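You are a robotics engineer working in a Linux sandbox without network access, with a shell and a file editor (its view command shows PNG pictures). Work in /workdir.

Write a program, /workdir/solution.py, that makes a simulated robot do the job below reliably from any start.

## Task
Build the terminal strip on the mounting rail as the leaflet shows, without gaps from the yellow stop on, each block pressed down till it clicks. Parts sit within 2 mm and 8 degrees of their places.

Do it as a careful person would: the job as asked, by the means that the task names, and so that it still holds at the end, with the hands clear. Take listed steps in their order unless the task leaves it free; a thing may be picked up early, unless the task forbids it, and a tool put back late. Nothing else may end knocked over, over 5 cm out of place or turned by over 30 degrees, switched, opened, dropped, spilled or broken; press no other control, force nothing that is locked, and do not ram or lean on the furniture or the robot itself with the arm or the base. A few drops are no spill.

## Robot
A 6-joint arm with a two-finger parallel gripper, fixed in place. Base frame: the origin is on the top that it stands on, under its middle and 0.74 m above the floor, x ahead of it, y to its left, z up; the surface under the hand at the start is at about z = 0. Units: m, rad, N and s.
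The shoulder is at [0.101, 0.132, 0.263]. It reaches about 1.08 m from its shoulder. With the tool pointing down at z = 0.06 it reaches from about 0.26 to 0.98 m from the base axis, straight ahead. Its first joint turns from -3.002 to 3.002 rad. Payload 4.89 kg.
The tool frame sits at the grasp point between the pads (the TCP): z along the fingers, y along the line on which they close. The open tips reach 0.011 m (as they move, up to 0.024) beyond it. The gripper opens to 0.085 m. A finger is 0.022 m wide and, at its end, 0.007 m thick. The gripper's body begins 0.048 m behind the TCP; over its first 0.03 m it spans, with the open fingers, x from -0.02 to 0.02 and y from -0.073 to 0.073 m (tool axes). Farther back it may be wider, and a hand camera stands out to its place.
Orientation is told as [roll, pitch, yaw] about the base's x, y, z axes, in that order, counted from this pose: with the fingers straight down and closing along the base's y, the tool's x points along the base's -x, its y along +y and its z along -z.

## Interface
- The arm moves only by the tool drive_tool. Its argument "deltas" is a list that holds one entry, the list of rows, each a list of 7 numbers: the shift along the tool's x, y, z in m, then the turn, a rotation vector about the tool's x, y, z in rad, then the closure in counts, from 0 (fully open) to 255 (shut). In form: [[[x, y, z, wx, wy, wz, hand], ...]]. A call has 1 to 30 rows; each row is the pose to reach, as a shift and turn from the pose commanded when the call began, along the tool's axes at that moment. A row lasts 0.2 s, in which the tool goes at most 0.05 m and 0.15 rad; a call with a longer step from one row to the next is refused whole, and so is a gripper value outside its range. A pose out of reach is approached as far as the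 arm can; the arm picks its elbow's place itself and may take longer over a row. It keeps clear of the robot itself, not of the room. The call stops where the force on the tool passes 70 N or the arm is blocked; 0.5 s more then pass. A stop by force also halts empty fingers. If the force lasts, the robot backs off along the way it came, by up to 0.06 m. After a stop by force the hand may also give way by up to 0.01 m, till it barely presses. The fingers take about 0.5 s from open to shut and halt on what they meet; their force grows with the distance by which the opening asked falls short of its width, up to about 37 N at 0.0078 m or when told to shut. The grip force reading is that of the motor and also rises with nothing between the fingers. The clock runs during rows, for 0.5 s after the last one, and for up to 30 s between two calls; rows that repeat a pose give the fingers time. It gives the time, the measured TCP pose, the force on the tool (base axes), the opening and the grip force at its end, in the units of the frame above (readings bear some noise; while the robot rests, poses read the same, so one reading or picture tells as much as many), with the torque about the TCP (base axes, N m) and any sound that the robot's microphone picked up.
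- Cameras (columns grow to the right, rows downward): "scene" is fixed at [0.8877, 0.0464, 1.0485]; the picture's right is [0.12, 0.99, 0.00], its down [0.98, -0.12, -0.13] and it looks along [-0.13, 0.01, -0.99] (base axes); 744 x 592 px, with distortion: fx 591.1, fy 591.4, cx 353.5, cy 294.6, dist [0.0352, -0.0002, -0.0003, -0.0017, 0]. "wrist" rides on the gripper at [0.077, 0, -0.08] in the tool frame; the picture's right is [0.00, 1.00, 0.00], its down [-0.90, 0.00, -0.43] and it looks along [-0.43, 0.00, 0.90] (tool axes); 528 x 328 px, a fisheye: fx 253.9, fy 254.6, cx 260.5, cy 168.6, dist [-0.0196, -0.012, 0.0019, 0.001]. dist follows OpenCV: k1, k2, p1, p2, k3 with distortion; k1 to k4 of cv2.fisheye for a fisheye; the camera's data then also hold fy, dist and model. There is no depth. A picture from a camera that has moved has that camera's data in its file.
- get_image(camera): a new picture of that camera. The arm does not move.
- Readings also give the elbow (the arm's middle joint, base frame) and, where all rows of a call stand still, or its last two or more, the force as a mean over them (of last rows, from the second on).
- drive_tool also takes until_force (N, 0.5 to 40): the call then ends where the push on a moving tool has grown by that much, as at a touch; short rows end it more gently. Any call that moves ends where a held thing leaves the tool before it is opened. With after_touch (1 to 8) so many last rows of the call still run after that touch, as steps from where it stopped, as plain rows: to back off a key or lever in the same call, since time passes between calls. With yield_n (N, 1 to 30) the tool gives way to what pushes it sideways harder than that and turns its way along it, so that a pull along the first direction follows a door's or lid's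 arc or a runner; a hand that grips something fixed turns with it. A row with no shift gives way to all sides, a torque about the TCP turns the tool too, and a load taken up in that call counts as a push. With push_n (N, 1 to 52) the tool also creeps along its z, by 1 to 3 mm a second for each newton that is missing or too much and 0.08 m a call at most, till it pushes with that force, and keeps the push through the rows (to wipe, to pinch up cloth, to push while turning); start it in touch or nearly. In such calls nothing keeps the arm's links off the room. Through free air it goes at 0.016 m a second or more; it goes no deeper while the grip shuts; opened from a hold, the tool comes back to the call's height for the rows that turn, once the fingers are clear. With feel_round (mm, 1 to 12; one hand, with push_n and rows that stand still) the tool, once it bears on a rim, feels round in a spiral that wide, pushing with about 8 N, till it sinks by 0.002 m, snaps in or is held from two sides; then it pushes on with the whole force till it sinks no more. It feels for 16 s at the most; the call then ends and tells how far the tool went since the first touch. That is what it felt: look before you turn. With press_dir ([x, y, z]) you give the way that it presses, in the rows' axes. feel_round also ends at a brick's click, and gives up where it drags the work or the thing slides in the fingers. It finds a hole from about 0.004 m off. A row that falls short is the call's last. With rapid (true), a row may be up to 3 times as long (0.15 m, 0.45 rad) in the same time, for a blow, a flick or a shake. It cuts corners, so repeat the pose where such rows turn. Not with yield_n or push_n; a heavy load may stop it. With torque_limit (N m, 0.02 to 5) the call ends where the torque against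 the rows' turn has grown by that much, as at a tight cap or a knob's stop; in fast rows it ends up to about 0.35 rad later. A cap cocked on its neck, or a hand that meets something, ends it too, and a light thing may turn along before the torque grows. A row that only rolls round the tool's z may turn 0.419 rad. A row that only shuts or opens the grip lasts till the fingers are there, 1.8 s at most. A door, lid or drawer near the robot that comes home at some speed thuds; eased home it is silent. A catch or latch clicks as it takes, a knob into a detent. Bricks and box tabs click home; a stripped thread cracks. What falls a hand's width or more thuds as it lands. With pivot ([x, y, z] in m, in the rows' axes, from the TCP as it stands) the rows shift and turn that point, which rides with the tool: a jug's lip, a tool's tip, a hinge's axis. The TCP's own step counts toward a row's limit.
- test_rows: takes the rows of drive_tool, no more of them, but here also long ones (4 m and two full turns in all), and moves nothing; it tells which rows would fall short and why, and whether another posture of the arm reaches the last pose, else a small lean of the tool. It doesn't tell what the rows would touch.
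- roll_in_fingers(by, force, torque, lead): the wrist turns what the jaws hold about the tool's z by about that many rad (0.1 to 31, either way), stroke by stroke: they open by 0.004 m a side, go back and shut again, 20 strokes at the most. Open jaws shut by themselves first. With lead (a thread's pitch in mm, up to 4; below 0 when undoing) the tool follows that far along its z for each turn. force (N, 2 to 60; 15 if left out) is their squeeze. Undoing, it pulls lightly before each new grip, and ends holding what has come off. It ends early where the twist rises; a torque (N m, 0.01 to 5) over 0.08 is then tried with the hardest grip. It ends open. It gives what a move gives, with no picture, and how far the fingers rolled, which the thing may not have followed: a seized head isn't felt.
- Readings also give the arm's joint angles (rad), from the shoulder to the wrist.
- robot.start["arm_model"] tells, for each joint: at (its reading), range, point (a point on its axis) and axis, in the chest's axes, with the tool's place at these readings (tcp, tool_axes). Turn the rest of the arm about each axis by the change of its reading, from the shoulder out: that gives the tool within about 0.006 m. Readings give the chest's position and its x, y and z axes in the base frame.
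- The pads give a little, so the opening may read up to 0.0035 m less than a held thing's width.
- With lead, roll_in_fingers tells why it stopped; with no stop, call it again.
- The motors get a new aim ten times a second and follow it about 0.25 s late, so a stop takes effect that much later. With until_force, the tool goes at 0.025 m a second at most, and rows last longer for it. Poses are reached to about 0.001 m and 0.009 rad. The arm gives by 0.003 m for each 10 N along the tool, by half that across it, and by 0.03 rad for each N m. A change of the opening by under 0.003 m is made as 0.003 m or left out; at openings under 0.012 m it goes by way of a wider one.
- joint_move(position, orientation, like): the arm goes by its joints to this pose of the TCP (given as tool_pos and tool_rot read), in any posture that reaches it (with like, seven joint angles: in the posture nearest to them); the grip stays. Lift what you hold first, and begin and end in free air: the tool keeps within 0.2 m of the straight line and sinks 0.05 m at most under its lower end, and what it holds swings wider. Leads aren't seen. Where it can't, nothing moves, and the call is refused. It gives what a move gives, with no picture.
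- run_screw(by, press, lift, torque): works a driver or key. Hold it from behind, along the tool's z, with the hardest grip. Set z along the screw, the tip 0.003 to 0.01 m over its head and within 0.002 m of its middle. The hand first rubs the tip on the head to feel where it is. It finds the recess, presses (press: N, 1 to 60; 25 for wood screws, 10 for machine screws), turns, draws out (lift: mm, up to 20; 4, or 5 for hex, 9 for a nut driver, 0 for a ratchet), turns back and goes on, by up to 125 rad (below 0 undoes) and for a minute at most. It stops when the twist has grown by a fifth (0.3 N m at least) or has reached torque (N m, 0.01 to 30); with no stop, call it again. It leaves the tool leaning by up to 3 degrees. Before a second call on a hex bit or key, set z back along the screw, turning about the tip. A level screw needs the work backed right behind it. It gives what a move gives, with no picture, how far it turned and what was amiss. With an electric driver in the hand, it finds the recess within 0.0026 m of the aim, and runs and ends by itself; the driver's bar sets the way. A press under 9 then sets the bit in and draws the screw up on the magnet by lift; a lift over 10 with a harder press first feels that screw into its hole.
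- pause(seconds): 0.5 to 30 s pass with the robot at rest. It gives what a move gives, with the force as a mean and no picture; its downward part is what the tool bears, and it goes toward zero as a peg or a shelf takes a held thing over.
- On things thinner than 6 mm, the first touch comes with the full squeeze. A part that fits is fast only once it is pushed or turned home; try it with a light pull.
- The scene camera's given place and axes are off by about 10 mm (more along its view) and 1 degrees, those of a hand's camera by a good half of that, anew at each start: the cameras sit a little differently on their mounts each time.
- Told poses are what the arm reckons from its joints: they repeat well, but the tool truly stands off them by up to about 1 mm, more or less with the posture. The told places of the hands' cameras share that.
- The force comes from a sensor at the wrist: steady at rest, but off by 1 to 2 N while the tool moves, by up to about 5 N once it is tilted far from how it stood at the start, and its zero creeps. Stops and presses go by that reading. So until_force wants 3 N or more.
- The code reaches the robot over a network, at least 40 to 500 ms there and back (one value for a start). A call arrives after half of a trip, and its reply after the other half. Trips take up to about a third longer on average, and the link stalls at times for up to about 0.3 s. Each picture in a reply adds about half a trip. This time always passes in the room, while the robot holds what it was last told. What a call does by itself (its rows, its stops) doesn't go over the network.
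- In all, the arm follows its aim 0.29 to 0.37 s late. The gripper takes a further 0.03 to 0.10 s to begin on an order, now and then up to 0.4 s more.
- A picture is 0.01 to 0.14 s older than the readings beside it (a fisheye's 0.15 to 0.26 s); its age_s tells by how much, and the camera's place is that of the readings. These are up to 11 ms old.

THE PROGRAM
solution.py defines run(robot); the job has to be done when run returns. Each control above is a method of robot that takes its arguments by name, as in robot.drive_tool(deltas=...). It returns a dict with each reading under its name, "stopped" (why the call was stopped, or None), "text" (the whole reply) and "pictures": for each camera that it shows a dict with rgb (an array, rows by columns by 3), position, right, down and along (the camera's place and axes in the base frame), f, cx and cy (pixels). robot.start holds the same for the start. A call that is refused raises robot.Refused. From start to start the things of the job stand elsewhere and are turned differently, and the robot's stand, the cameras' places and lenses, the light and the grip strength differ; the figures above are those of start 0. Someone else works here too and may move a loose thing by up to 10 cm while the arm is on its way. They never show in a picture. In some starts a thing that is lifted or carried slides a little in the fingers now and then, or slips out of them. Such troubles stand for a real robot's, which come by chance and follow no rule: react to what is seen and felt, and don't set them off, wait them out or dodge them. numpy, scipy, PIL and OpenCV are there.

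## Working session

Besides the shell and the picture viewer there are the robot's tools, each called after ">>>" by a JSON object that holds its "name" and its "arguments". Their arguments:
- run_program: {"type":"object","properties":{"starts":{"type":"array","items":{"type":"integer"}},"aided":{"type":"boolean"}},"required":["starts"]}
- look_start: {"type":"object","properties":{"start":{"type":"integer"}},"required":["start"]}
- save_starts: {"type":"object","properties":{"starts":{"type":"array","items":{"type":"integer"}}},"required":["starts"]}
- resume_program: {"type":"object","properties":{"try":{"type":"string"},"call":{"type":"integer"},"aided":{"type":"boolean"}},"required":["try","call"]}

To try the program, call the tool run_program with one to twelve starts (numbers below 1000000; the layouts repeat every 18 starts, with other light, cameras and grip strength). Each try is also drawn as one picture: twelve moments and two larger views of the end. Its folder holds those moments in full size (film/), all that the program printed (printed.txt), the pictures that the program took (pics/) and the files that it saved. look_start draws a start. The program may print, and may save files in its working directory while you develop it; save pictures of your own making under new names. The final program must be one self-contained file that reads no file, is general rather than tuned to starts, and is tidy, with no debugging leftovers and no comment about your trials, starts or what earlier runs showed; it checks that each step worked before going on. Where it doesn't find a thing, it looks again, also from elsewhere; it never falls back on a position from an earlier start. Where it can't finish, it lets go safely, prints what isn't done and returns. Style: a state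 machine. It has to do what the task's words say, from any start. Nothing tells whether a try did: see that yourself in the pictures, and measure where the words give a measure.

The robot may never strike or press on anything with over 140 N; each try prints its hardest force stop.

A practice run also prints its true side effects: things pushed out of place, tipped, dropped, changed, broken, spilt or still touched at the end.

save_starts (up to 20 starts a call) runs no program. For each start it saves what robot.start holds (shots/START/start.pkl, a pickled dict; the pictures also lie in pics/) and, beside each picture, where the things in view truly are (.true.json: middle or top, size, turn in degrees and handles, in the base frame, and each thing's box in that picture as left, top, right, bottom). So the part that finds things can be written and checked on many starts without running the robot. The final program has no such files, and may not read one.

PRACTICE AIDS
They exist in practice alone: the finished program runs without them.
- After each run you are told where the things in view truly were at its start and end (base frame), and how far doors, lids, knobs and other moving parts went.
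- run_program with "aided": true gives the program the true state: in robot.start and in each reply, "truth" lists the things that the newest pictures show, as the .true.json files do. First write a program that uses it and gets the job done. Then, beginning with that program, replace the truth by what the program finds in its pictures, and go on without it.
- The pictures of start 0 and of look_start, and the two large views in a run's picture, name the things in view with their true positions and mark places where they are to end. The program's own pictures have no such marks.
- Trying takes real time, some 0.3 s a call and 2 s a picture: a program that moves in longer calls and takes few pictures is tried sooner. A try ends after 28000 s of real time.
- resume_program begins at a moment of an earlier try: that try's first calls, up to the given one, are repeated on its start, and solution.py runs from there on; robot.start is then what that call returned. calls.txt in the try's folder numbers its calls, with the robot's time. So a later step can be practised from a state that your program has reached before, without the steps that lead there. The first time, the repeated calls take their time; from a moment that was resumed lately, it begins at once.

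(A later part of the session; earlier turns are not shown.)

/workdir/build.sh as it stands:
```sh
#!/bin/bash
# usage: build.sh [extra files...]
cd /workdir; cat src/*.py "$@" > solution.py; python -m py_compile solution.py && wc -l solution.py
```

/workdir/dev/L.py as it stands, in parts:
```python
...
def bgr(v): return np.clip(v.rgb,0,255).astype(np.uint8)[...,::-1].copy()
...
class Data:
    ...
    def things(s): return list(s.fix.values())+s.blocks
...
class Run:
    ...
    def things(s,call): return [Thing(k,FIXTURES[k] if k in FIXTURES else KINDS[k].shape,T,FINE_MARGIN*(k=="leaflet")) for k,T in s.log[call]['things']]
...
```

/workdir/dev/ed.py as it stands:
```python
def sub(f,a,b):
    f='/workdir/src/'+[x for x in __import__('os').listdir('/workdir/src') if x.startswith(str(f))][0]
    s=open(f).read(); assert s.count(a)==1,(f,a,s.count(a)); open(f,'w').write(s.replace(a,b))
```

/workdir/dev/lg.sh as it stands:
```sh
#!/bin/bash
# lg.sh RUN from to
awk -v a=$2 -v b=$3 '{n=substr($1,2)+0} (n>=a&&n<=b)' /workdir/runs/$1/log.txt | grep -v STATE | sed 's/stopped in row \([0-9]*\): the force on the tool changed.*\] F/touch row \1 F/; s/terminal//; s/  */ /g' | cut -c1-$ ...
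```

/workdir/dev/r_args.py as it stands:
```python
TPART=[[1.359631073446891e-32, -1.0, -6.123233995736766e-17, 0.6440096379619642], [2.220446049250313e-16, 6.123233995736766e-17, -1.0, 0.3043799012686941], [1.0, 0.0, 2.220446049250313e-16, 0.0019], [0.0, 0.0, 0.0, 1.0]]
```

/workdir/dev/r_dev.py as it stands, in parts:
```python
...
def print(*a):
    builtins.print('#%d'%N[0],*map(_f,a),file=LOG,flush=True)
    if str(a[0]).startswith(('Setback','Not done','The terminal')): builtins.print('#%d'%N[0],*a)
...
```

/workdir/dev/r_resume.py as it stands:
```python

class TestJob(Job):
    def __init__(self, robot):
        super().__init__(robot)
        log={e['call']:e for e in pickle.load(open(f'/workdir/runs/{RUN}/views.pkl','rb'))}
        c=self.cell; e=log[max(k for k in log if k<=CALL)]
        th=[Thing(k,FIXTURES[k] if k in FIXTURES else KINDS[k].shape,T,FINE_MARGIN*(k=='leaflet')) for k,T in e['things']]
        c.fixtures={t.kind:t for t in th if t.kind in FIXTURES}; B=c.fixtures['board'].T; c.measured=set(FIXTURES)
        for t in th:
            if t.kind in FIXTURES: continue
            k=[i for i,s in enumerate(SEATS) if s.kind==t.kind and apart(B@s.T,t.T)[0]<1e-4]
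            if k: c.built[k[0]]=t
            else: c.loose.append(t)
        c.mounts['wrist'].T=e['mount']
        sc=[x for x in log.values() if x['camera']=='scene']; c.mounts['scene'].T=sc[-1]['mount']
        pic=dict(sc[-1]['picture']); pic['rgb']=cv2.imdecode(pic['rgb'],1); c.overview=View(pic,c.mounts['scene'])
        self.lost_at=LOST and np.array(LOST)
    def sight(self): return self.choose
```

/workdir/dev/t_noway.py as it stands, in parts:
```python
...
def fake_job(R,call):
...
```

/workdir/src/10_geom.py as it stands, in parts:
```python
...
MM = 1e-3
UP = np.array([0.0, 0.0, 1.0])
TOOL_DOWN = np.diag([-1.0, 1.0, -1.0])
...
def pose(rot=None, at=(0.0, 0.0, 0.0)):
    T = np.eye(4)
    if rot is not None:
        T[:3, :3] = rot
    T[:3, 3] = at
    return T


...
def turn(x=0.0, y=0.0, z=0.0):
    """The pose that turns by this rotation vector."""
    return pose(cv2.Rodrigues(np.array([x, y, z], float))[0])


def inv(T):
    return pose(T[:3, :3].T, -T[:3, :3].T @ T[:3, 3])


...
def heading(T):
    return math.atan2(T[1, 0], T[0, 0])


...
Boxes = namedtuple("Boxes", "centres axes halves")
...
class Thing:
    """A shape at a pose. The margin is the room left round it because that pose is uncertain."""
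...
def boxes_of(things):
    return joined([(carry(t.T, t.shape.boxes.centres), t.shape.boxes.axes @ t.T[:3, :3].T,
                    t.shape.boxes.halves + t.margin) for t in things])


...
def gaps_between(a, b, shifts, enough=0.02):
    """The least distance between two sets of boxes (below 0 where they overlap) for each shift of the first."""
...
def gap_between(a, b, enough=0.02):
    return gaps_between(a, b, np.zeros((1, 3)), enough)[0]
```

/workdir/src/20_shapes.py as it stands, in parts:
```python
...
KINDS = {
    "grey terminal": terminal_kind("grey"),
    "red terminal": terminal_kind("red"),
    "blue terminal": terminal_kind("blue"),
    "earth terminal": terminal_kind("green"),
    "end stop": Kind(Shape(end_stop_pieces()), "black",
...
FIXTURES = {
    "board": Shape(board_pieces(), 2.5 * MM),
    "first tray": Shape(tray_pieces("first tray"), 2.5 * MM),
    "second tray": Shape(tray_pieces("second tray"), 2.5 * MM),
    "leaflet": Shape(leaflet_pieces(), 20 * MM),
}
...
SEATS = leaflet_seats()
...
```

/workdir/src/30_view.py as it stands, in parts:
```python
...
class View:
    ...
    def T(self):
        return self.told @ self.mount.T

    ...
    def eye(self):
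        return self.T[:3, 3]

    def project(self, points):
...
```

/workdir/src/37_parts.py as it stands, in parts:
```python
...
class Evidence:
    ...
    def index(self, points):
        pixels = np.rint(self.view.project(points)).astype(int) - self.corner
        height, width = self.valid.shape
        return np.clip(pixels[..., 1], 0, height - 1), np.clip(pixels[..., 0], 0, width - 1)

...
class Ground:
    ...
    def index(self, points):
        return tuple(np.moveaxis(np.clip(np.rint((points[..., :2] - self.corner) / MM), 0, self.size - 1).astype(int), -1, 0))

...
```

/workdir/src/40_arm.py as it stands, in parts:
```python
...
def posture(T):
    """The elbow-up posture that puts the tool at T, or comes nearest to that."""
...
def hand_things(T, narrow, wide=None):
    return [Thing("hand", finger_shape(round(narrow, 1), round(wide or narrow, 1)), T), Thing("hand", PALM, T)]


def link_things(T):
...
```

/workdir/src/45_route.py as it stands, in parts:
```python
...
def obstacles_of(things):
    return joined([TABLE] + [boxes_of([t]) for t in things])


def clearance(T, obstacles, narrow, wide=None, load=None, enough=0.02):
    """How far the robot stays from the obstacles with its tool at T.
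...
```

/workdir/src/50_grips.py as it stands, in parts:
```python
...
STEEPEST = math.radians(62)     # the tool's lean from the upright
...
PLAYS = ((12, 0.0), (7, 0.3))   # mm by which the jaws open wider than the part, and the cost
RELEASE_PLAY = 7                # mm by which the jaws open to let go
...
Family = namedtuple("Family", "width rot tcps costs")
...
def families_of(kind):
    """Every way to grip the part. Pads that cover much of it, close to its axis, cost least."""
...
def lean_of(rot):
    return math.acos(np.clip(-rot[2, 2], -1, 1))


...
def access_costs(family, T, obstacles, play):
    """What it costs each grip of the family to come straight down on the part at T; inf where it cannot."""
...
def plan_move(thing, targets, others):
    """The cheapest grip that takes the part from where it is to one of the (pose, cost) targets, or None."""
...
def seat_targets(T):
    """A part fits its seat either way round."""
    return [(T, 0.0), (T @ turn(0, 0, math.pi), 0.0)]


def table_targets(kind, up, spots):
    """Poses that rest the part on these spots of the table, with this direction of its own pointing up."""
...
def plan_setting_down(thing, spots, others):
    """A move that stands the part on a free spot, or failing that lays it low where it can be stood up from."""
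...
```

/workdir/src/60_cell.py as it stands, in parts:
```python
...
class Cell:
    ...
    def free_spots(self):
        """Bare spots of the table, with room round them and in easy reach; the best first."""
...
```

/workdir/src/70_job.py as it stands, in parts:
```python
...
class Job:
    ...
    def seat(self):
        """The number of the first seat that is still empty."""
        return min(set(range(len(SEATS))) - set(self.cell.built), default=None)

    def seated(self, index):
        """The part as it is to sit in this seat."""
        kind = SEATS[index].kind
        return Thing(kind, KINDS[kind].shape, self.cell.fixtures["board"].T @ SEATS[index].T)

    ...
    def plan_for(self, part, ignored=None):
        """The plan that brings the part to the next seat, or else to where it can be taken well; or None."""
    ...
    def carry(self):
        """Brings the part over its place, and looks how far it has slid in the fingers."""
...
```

View /workdir/shots/14/pics/000_scene.png

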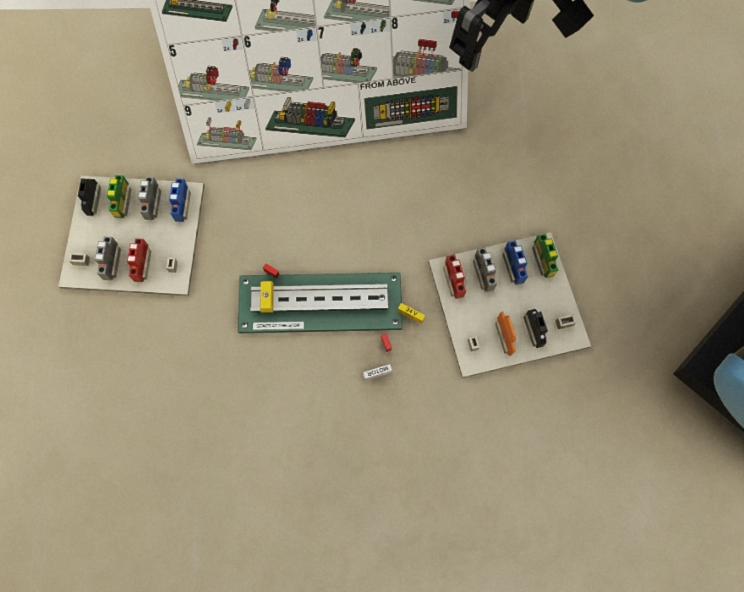

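```bash
cd /workdir && cat > dev/t.py <<'E'
from t_noway import *
R=Run('025_start14')
for call in (247,261):
  j=fake_job(R,call); c=j.cell
  part=[t for t in c.loose if t.kind=='partition plate'][0]
  others=c.things(without=part); obs=obstacles_of(others)
  S=j.seated(5).T
  print(part.T)
  for f in families_of('partition plate'):
    rot=part.T[:3,:3]@f.rot
    if lean_of(rot)<STEEPEST and f.rot[2,2]<0.1 and f.width==34:
        tk=np.array([f.costs+access_costs(f,part.T,obs,pl) for pl,_ in PLAYS]).min(0)
        a=np.min([access_costs(f,T,obs,RELEASE_PLAY) for T,_ in seat_targets(S)],0)
        print(f.width,f.rot[:,2],'lean %.0f'%np.degrees(lean_of(rot)),'spare %.2f'%posture(pose(rot,part.middle)).spare,np.isfinite(tk).sum(),np.isfinite(a).sum(),np.isfinite(a+tk).sum(), f.tcps[np.isfinite(tk)][:3].round(4).tolist())
E
python dev/t.py
```

```text
[[ 0.   -1.   -0.    0.64]
 [ 0.    0.   -1.    0.3 ]
 [ 1.    0.    0.    0.  ]
 [ 0.    0.    0.    1.  ]]
34 [-0.5   0.   -0.87] lean 60 spare 0.11 0 84 0 []
34 [-0.5   0.   -0.87] lean 60 spare 0.11 0 84 0 []
34 [-0.71  0.   -0.71] lean 45 spare 0.37 0 63 0 []
34 [-0.71  0.   -0.71] lean 45 spare 0.37 1 63 0 [[0.0238, 0.0, 0.0583]]
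34 [-0.87  0.   -0.5 ] lean 30 spare 0.42 4 52 0 [[0.0251, 0.0, 0.0543], [0.0253, 0.0, 0.0509], [0.025, 0.0, 0.0485]]
34 [-0.87  0.   -0.5 ] lean 30 spare 0.42 4 0 0 [[0.0251, 0.0, 0.0543], [0.0253, 0.0, 0.0509], [0.025, 0.0, 0.0485]]
34 [-0.97  0.   -0.26] lean 15 spare 0.48 3 0 0 [[0.0245, 0.0, 0.049], [0.025, 0.0, 0.047], [0.0254, 0.0, 0.0456]]
34 [-0.97  0.   -0.26] lean 15 spare 0.48 3 0 0 [[0.0245, 0.0, 0.049], [0.025, 0.0, 0.047], [0.0254, 0.0, 0.0456]]
34 [-1.  0. -0.] lean 0 spare 0.58 5 0 0 [[0.0227, 0.0, 0.0485], [0.0227, 0.0, 0.05], [0.0227, 0.0, 0.0515]]
34 [-1.  0. -0.] lean 0 spare 0.58 5 0 0 [[0.0227, 0.0, 0.0485], [0.0227, 0.0, 0.05], [0.0227, 0.0, 0.0515]]
[[-0.   -0.71  0.71  0.3 ]
 [ 0.   -0.71 -0.71  0.48]
 [ 1.    0.    0.    0.  ]
 [ 0.    0.    0.    1.  ]]
34 [-0.5   0.   -0.87] lean 60 spare 0.23 0 84 0 []
34 [-0.5   0.   -0.87] lean 60 spare 0.23 0 84 0 []
34 [-0.71  0.   -0.71] lean 45 spare 0.42 0 63 0 []
34 [-0.71  0.   -0.71] lean 45 spare 0.42 0 63 0 []
34 [-0.87  0.   -0.5 ] lean 30 spare 0.41 4 52 0 [[0.0251, 0.0, 0.0543], [0.0253, 0.0, 0.0509], [0.025, 0.0, 0.0485]]
34 [-0.87  0.   -0.5 ] lean 30 spare 0.41 4 0 0 [[0.0251, 0.0, 0.0543], [0.0253, 0.0, 0.0509], [0.025, 0.0, 0.0485]]
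34 [-0.97  0.   -0.26] lean 15 spare 0.36 3 0 0 [[0.0245, 0.0, 0.049], [0.025, 0.0, 0.047], [0.0254, 0.0, 0.0456]]
34 [-0.97  0.   -0.26] lean 15 spare 0.36 3 0 0 [[0.0245, 0.0, 0.049], [0.025, 0.0, 0.047], [0.0254, 0.0, 0.0456]]
34 [-1.  0. -0.] lean 0 spare 0.37 5 0 0 [[0.0227, 0.0, 0.0485], [0.0227, 0.0, 0.05], [0.0227, 0.0, 0.0515]]
34 [-1.  0. -0.] lean 0 spare 0.37 5 0 0 [[0.0227, 0.0, 0.0485], [0.0227, 0.0, 0.05], [0.0227, 0.0, 0.0515]]
```

```bash
cd /workdir && cat > dev/t.py <<'E'
from ed import sub
sub(45,"TABLE = Boxes(np.array([[0.6, 0.0, -0.5]]), np.eye(3)[None], np.array([[2.0, 2.0, 0.5]]))",
"""# The table counts as a little lower than it is, so that fingertips may all but touch it.
TABLE = Boxes(np.array([[0.6, 0.0, -0.5 - 0.6 * MM]]), np.eye(3)[None], np.array([[2.0, 2.0, 0.5]]))""")
sub(50,"""            hand = boxes_of(hand_things(pose(rot), site.width + 2.4, site.width + 12))
            good = (areas > 7) & (gaps_between(hand, own, tcps, 2 * MM) > 1.1 * MM)
            if good.any():
                families.append(Family(site.width, rot, tcps[good], costs[good]))
""","""            close, open_ = (gaps_between(boxes_of(hand_things(pose(rot), site.width + play, site.width + 12)),
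                                         own, tcps, 3 * MM) for play in (2.4, 7))
            good = (areas > 7) & (close > 1.1 * MM)
            if good.any():
                families.append(Family(site.width, rot, tcps[good], (costs + 0.5 * (3 - open_ / MM))[good]))
""")
sub(50,'''"""Every way to grip the part. Pads that cover much of it, close to its axis, cost least."""''',
'''"""Every way to grip the part. Pads that cover much of it, near its axis and clear of its steps, cost least."""''')
sub(50,"""def plan_setting_down(thing, spots, others):
    \"\"\"A move that stands the part on a free spot, or failing that lays it low where it can be stood up from.\"\"\"
    plan = plan_move(thing, table_targets(thing.kind, UP, spots), others) if KINDS[thing.kind].stands else None
""","""def plan_setting_down(thing, seat, spots, others):
    \"\"\"A move that stands the part on a free spot, or failing that lays it low where it can be stood up from.

    A part too thin to stand is laid so that it can be taken to its seat from there.
    \"\"\"
    stands = KINDS[thing.kind].stands
    plan = plan_move(thing, table_targets(thing.kind, UP, spots), others) if stands else None
""")
sub(50,"sides[:4 if KINDS[thing.kind].stands else 2]","sides[:4 if stands else 2]")
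sub(50,"onward = plan_move(lying, table_targets(thing.kind, UP, [spot]), others)","onward = plan_move(lying, table_targets(thing.kind, UP, [spot]) if stands else seat_targets(seat), others)")
sub(70,"""        aside = plan_setting_down(part, self.cell.free_spots(), others)
""","""        seat = self.seated([seat.kind for seat in SEATS].index(part.kind)).T
        aside = plan_setting_down(part, seat, self.cell.free_spots(), others)
""")
E
python dev/t.py
cat > dev/t_flat.py <<'E'
from t_noway import *
runs={0:'019_start0',1:'020_start1',2:'018_start2',3:'018_start3',4:'018_start4',5:'025_start5',6:'022_start6',7:'022_start7',8:'022_start8',9:'019_start9',10:'025_start10',11:'025_start11',12:'020_start12',13:'019_start13',14:'025_start14',15:'025_start15',16:'019_start16',17:'019_start17'}
K='partition plate'
for l in map(int,sys.argv[1:]):
    R=Run(runs[l]); j=None
    for call in R.log:
        try: q=fake_job(R,call)
        except Exception: continue
        if q.seat==5: j=q; break
    if j is None: print(l,'no state'); continue
    c=j.cell; c.loose=[t for t in c.loose if t.kind!=K]; spots=c.free_spots(); out=[]; t0=time.time()
    for k,(T,_) in enumerate(table_targets(K,np.array([1.,0,0]),spots[:1])):
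        part=Thing(K,KINDS[K].shape,T); c.loose.append(part)
        p=j.plan_for(part); c.loose.remove(part)
        if p is None: out.append('-'); continue
        g=inv(p.hold)
        out.append(('D' if p.target[2,2]>0.9 else 'L')+f"{p.width}:{np.degrees(lean_of((T@g)[:3,:3])):.0f}/{np.degrees(lean_of((p.target@g)[:3,:3])):.0f}:{p.cost:.0f}")
    print(l,' '.join(out),round(time.time()-t0))
E
(python dev/t_flat.py 14 0 1 2 3 4 5 6 7 > v/a.txt & python dev/t_flat.py 8 9 10 11 12 13 15 16 17 > v/b.txt; wait); cat v/a.txt v/b.txt
```

```text
14 L34:0/0:21 L34:0/0:21 L34:0/0:21 D34:30/60:10 D34:45/45:9 D34:45/45:9 D34:45/45:9 D34:45/45:9 3
0 D34:30/60:8 D34:45/45:8 D34:45/45:8 D34:45/45:8 D34:45/45:8 D34:45/45:8 D34:30/60:8 L34:0/0:20 1
1 D34:30/60:10 L34:0/0:22 L34:0/0:22 D34:30/60:10 D34:30/60:10 L34:0/0:22 D34:30/60:10 D34:30/60:10 3
2 L34:0/0:21 D34:30/60:10 D34:45/45:9 D34:45/45:9 D34:45/45:9 D34:45/45:9 D34:45/45:9 L34:0/0:21 2
3 D34:30/60:10 L34:0/0:22 L34:0/0:22 D34:30/60:10 D34:30/60:10 L34:0/0:22 D34:30/60:10 D34:30/60:10 3
4 L34:0/0:21 L34:0/0:21 L34:0/0:21 D34:30/60:10 D34:30/60:10 D34:45/45:9 D34:45/45:9 D34:45/45:9 3
5 L34:0/0:21 D34:45/45:9 D34:45/45:9 D34:45/45:9 D34:45/45:9 D34:45/45:9 D34:45/45:9 L34:0/0:21 2
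6 D34:30/60:8 D34:30/60:8 D34:30/60:8 L34:0/0:20 D34:30/60:8 D34:30/60:8 L34:0/0:20 L34:0/0:20 3
7 L34:0/0:20 L34:0/0:20 D34:30/60:8 D34:30/60:8 D34:30/60:8 D56:30/60:10 L34:0/0:20 L34:0/0:20 4
8 D34:30/60:10 L34:0/0:21 L34:0/0:21 D34:45/45:9 D34:45/45:9 D34:45/45:9 D34:45/45:9 D34:45/45:9 2
9 D34:30/60:10 L34:0/0:21 L34:0/0:21 D34:45/45:9 D34:45/45:9 D34:45/45:9 D34:45/45:9 D34:45/45:9 2
10 L34:45/45:26 - - - D34:45/45:8 - L52:45/45:29 - 19
11 D34:30/60:10 L34:0/0:21 L34:0/0:21 D34:45/45:9 D34:45/45:9 D34:45/45:9 D34:45/45:9 D34:45/45:9 2
12 D34:45/45:8 D34:45/45:8 D34:45/45:8 D34:45/45:8 D34:45/45:8 D34:45/45:8 L34:0/0:21 L34:0/0:21 2
13 L34:0/0:21 D34:45/45:9 D34:45/45:9 D34:45/45:9 D34:45/45:9 D34:45/45:9 D34:45/45:9 L34:0/0:21 2
15 D34:30/60:10 L34:0/0:22 L34:0/0:22 D34:30/60:10 D34:30/60:10 L34:0/0:22 D34:30/60:10 D34:30/60:10 3
16 D34:30/60:10 L34:0/0:21 L34:0/0:21 D34:45/45:9 D34:45/45:9 D34:45/45:9 D34:45/45:9 D34:45/45:9 2
17 D34:30/60:8 D34:30/60:8 D34:30/60:8 L34:0/0:20 D34:30/60:8 D34:30/60:8 L34:0/0:20 L34:0/0:20 3
```

```bash
cd /workdir && echo "RUN='025_start14'; CALL=229; LOST=[0.312,0.462,0.03]" > dev/r_args.py && cat > dev/r_stop.py <<'E'

class TestJob(TestJob):
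    def choose(self):
        if self.seat==STOPSEAT: return self.finish
        return super().choose()
E
echo "STOPSEAT=7" >> dev/r_args.py && ./build.sh dev/r_dev.py dev/r_args.py dev/r_resume.py dev/r_stop.py
```

```text
2152 solution.py
```

>>> {"name": "resume_program", "arguments": {"try": "025_start14", "call": 229, "aided": true}}

```text
start 14: the program ran to its end; ended at 566 s after 58 calls; force stops 0; side effects: none; picture: runs/027_start14/film.png
truly, at the start (base frame, m): jumper bridge middle [0.634, 0.38, 0.022], turned 12.0 degrees; white group marker middle [0.428, 0.381, 0.015], turned -29.0 degrees; jumper bridge middle [0.448, 0.342, 0.014], turned -25.0 degrees; yellow group marker middle [0.452, 0.288, 0.015], turned 105.0 degrees; end stop middle [0.91, 0.481, 0.03], turned -140.0 degrees; grey terminal middle [0.842, 0.424, 0.033], turned -140.0 degrees; grey terminal middle [0.814, 0.526, 0.033], turned -140.0 degrees; grey terminal middle [0.419, 0.171, 0.033], turned -123.0 degrees; earth terminal middle [0.876, 0.452, 0.033], turned -140.0 degrees; partition plate middle [0.338, 0.222, 0.037], turned -123.0 degrees; red terminal middle [0.78, 0.497, 0.033], turned -140.0 degrees; red terminal middle [0.443, 0.208, 0.033], turned -123.0 degrees; blue terminal middle [0.809, 0.396, 0.033], turned -140.0 degrees; blue terminal middle [0.396, 0.134, 0.033], turned -123.0 degrees; earth terminal middle [0.372, 0.096, 0.033], turned -123.0 degrees; end stop middle [0.315, 0.185, 0.03], turned -123.0 degrees
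truly, at the end (base frame, m): jumper bridge middle [0.389, 0.615, 0.014], turned 45.0 degrees; white group marker middle [0.428, 0.381, 0.015], turned -29.0 degrees; jumper bridge middle [0.448, 0.342, 0.014], turned -25.0 degrees; yellow group marker middle [0.452, 0.288, 0.015], turned 105.0 degrees; end stop middle [0.91, 0.481, 0.03], turned -140.0 degrees; grey terminal middle [0.583, 0.385, 0.046], turned 45.0 degrees; grey terminal middle [0.574, 0.377, 0.046], turned -135.0 degrees; grey terminal middle [0.592, 0.394, 0.046], turned -135.0 degrees; earth terminal middle [0.876, 0.452, 0.033], turned -140.0 degrees; partition plate middle [0.56, 0.362, 0.051], turned -135.0 degrees; red terminal middle [0.554, 0.356, 0.046], turned -135.0 degrees; red terminal middle [0.443, 0.208, 0.033], turned -123.0 degrees; blue terminal middle [0.809, 0.396, 0.033], turned -140.0 degrees; blue terminal middle [0.396, 0.134, 0.033], turned -123.0 degrees; earth terminal middle [0.566, 0.368, 0.046], turned 45.0 degrees; end stop middle [0.6, 0.402, 0.044], turned -135.0 degrees
#58 The terminal strip is built.
```

```bash
cd /workdir && dev/lg.sh 027_start14 0 60 170 | head -60
```

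```text
#2 hint orange 0.577 [0.305 0.455 0.023]
#4 glimpse partition plate [0.313 0.461 0.002] 0.00215 0.97 0.883 []
#6 examined partition plate [0.313 0.461 0.002] [ 1. -0.002 -0.001] 0.00406 0.968 0.855
#6 plan partition plate 34 [22.73 0. 50. ] 0.00214 0 20.7 [0.644 0.304 0.002] 2.22e-16
#9 gripped 33.9 [0.81 0.48 0.6 ]
#13 TRUTH partition plate [0.643, 0.276, 0.096] -167 90
#13 INHAND partition plate [-1.1 0.7 -0.2] tilt 90 90
#13 held partition plate [-0.001 -0. -0.828] 0.939 0.934 0.658
#15 reply 482 ["touch row 8 F [-0.2, 0.7, 0.9] w 0.0339
#15 sunk [-0.04 -0.24 1.12] [-0.11 0.163 -0.012] False
#20 TRUTH partition plate [0.644, 0.276, 0.002] 90 90
#20 inspect partition plate [0.262 0.729 0. ] 0.00791 0.0022 0.969 0.893
#20 plan partition plate 34 [22.69 0. 59.31] 0.785 0.783 8.61 [0.561 0.362 0.022] 1
#23 gripped 33.9 [-0.27 -0.48 -0.24]
#27 INHAND partition plate [ 1.6 -0.7 0.1] tilt 0 0
#27 held partition plate [-0. 0. 1.39] 0.806 0.913 0.532
#31 reply 520 ["touch row 11 F [-0.8, 0.0, 1.1] w 0.0339
#31 sunk [0.23 0.57 1.16] [-0.28 -0.34 2.02] False
#32 push -0.00198 [-0.77 -1.23 11.36] [-0.28 0.16 1.62] False
#33 reply 522 ['heard: snap'] F [-3.2, -1.2, 14.8] w 0.0339
#33 push -0.00448 [-2.17 -0.63 14.86] [-0.684 0.159 0.619] True
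#39 inspect red [-0.09 0.143 -0.002] 0.00331 0.000795 0.656 0.759
#39 plan red 28.4 [ 7.1 0. 61.12] 0.00102 0.00248 1.74 [0.555 0.356 0.022] 1
#42 gripped 28.1 [-0.98 0.79 2.04]
#46 INHAND red [ 0. -0.3 0.6] tilt 0 0
#46 held red [-0.001 0.001 0.16 ] 0.846 0.71 0.633
#50 reply 551 ["touch row 11 F [-0.4, 0.9, 0.9] w 0.0281
#50 sunk [0.03 0.54 1.44] [ 0. -0.028 1.031] False
#51 push -0.00297 [-2.77 -1.06 10.84] [0. 0.472 0.831] False
#52 push -0.00547 [-4.27 -2.16 15.54] [0.1 0.472 0.731] False
#53 reply 554 ['heard: snap'] F [-8.3, -1.2, 19.7] w 0.0281
#53 push -0.00797 [-7.87 -1.56 20.24] [ 0.1 0.672 -0.069] True
#58 The strip is built.
#58 cpu 6.37
```

```bash
cd /workdir && cat > dev/t.py <<'E'
from t_noway import *
R=Run('025_start10'); K='partition plate'
for call in R.log:
    try: j=fake_job(R,call)
    except Exception: continue
    if j.seat==5: break
c=j.cell; c.loose=[t for t in c.loose if t.kind!=K]; spots=c.free_spots()
print(spots,{k:(t.T[:2,3],round(np.degrees(heading(t.T)))) for k,t in c.fixtures.items()})
im=bgr(c.overview)
for k,s in enumerate(spots): cv2.putText(im,str(k),tuple(c.overview.project(s).astype(int)),0,0.7,(255,0,255),2)
cv2.imwrite('v/a.png',im)
for s in spots:
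  out=[]
  for k,(T,_) in enumerate(table_targets(K,np.array([1.,0,0]),[s])):
    part=Thing(K,KINDS[K].shape,T)
    p=plan_move(part,seat_targets(j.seated(5).T),c.things())
    out.append(p and round(p.cost,1))
  print(out)
E
python dev/t.py
```

```text
[[ 0.15 -0.65  0.  ]
 [ 0.51 -0.53  0.  ]
 [ 0.47 -0.31  0.  ]] {'first tray': (array([ 0.34, -0.52]), -24), 'second tray': (array([ 0.79, -0.34]), -6), 'board': (array([ 0.55, -0.41]), 0), 'leaflet': (array([ 0.48, -0.17]), 6)}
[None, None, None, None, np.float64(8.1), None, None, None]
[np.float64(8.3), np.float64(8.1), None, np.float64(9.9), np.float64(8.3), np.float64(8.3), None, None]
[None, np.float64(8.1), None, None, np.float64(8.3), np.float64(8.3), None, None]
```

View /workdir/v/a.png

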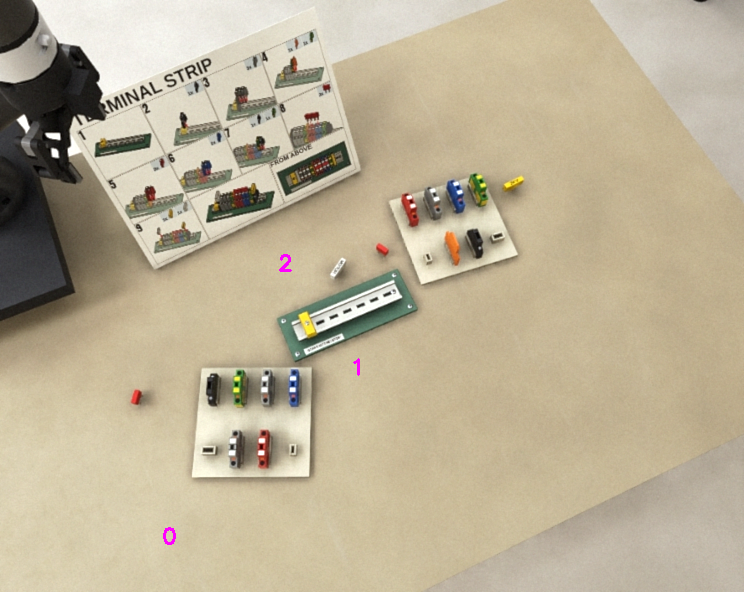

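```bash
cd /workdir && cat > dev/t.py <<'E'
from t_noway import *
R=Run('025_start10'); K='partition plate'
for call in R.log:
    try: j=fake_job(R,call)
    except Exception: continue
    if j.seat==5: break
c=j.cell; obs=obstacles_of(c.things())
for y in np.arange(-0.3,-0.9,-0.05):
  print('%.2f'%y,' '.join('%4.0f'%(1e3*min(clearance(pose(turn(z=-1.5)[:3,:3]@TOOL_DOWN,(x,y,z)),obstacles_of([c.fixtures['leaflet']]),40,enough=0.1) if True else 0 for z in (0.1,0.12))) + ('' ) for x in np.arange(0.0,0.9,0.05)))
T=pose(turn(z=-1.5)[:3,:3]@TOOL_DOWN,(0.15,-0.65,0.025))
for t in link_things(T): print(gap_between(boxes_of([t]),boxes_of([c.fixtures['leaflet']]),0.1))
print(carry(c.fixtures['leaflet'].T,FIXTURES['leaflet'].pieces[0].corners))
E
python dev/t.py
```

```text
-0.30    4  -24  -26  -23  -26    2   27   47   60   65   64   67   70   72   72   70   64   54
-0.35  -13  -30  -25  -23  -26   -2   20   38   52   62   61   62   63   62   61   58   51   38
-0.40  -26  -28  -24  -23  -26   -6   15   29   42   52   58   58   57   55   51   45   37   19
-0.45  -30  -26  -24  -23  -26   -8   10   24   33   43   48   51   51   47   41   32   21   -8
-0.50  -29  -25  -23  -24  -26  -11    7   17   24   33   39   41   40   37   30   18    0  -48
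-0.55  -27  -24  -23  -24  -26  -12    3   17   18   24   29   30   29   25   15    0  -45  -49
-0.60  -26  -24  -23  -24  -26  -14    1   14   14   15   19   20   17   11   -2  -29  -51  -51
-0.65  -25  -24  -23  -24  -26  -16   -2   10   11   10    9    8    4   -7  -29  -52  -52  -52
-0.70  -25  -23  -23  -24  -26  -17   -3    6    6    3   -1   -5  -15  -33  -52  -51  -53  -53
-0.75  -24  -23  -23  -24  -26  -18   -5    2   -0   -4  -11  -21  -47  -51  -53  -53  -52  -54
-0.80  -24  -23  -23  -24  -26  -19   -7   -5   -8  -15  -26  -38  -44  -49  -53  -54  -53  -53
-0.85  -24  -23  -23  -24  -26  -20   -8  -12  -17  -24  -29  -35  -41  -47  -51  -55  -54  -54
-0.90  -24  -23  -23  -24  -26  -21   -9  -12  -17  -22  -28  -33  -39  -44  -50  -53  -55  -55
-0.02385556455944643
-0.0008555645582461469
0.1
0.1
0.1
0.1
[[ 0.27 -0.19 -0.  ]
 [ 0.26 -0.04  0.26]
 [ 0.68  0.    0.26]
 [ 0.69 -0.15 -0.  ]
 [ 0.27 -0.19  0.  ]
 [ 0.26 -0.04  0.27]
 [ 0.68  0.    0.27]
 [ 0.69 -0.15  0.  ]]
```

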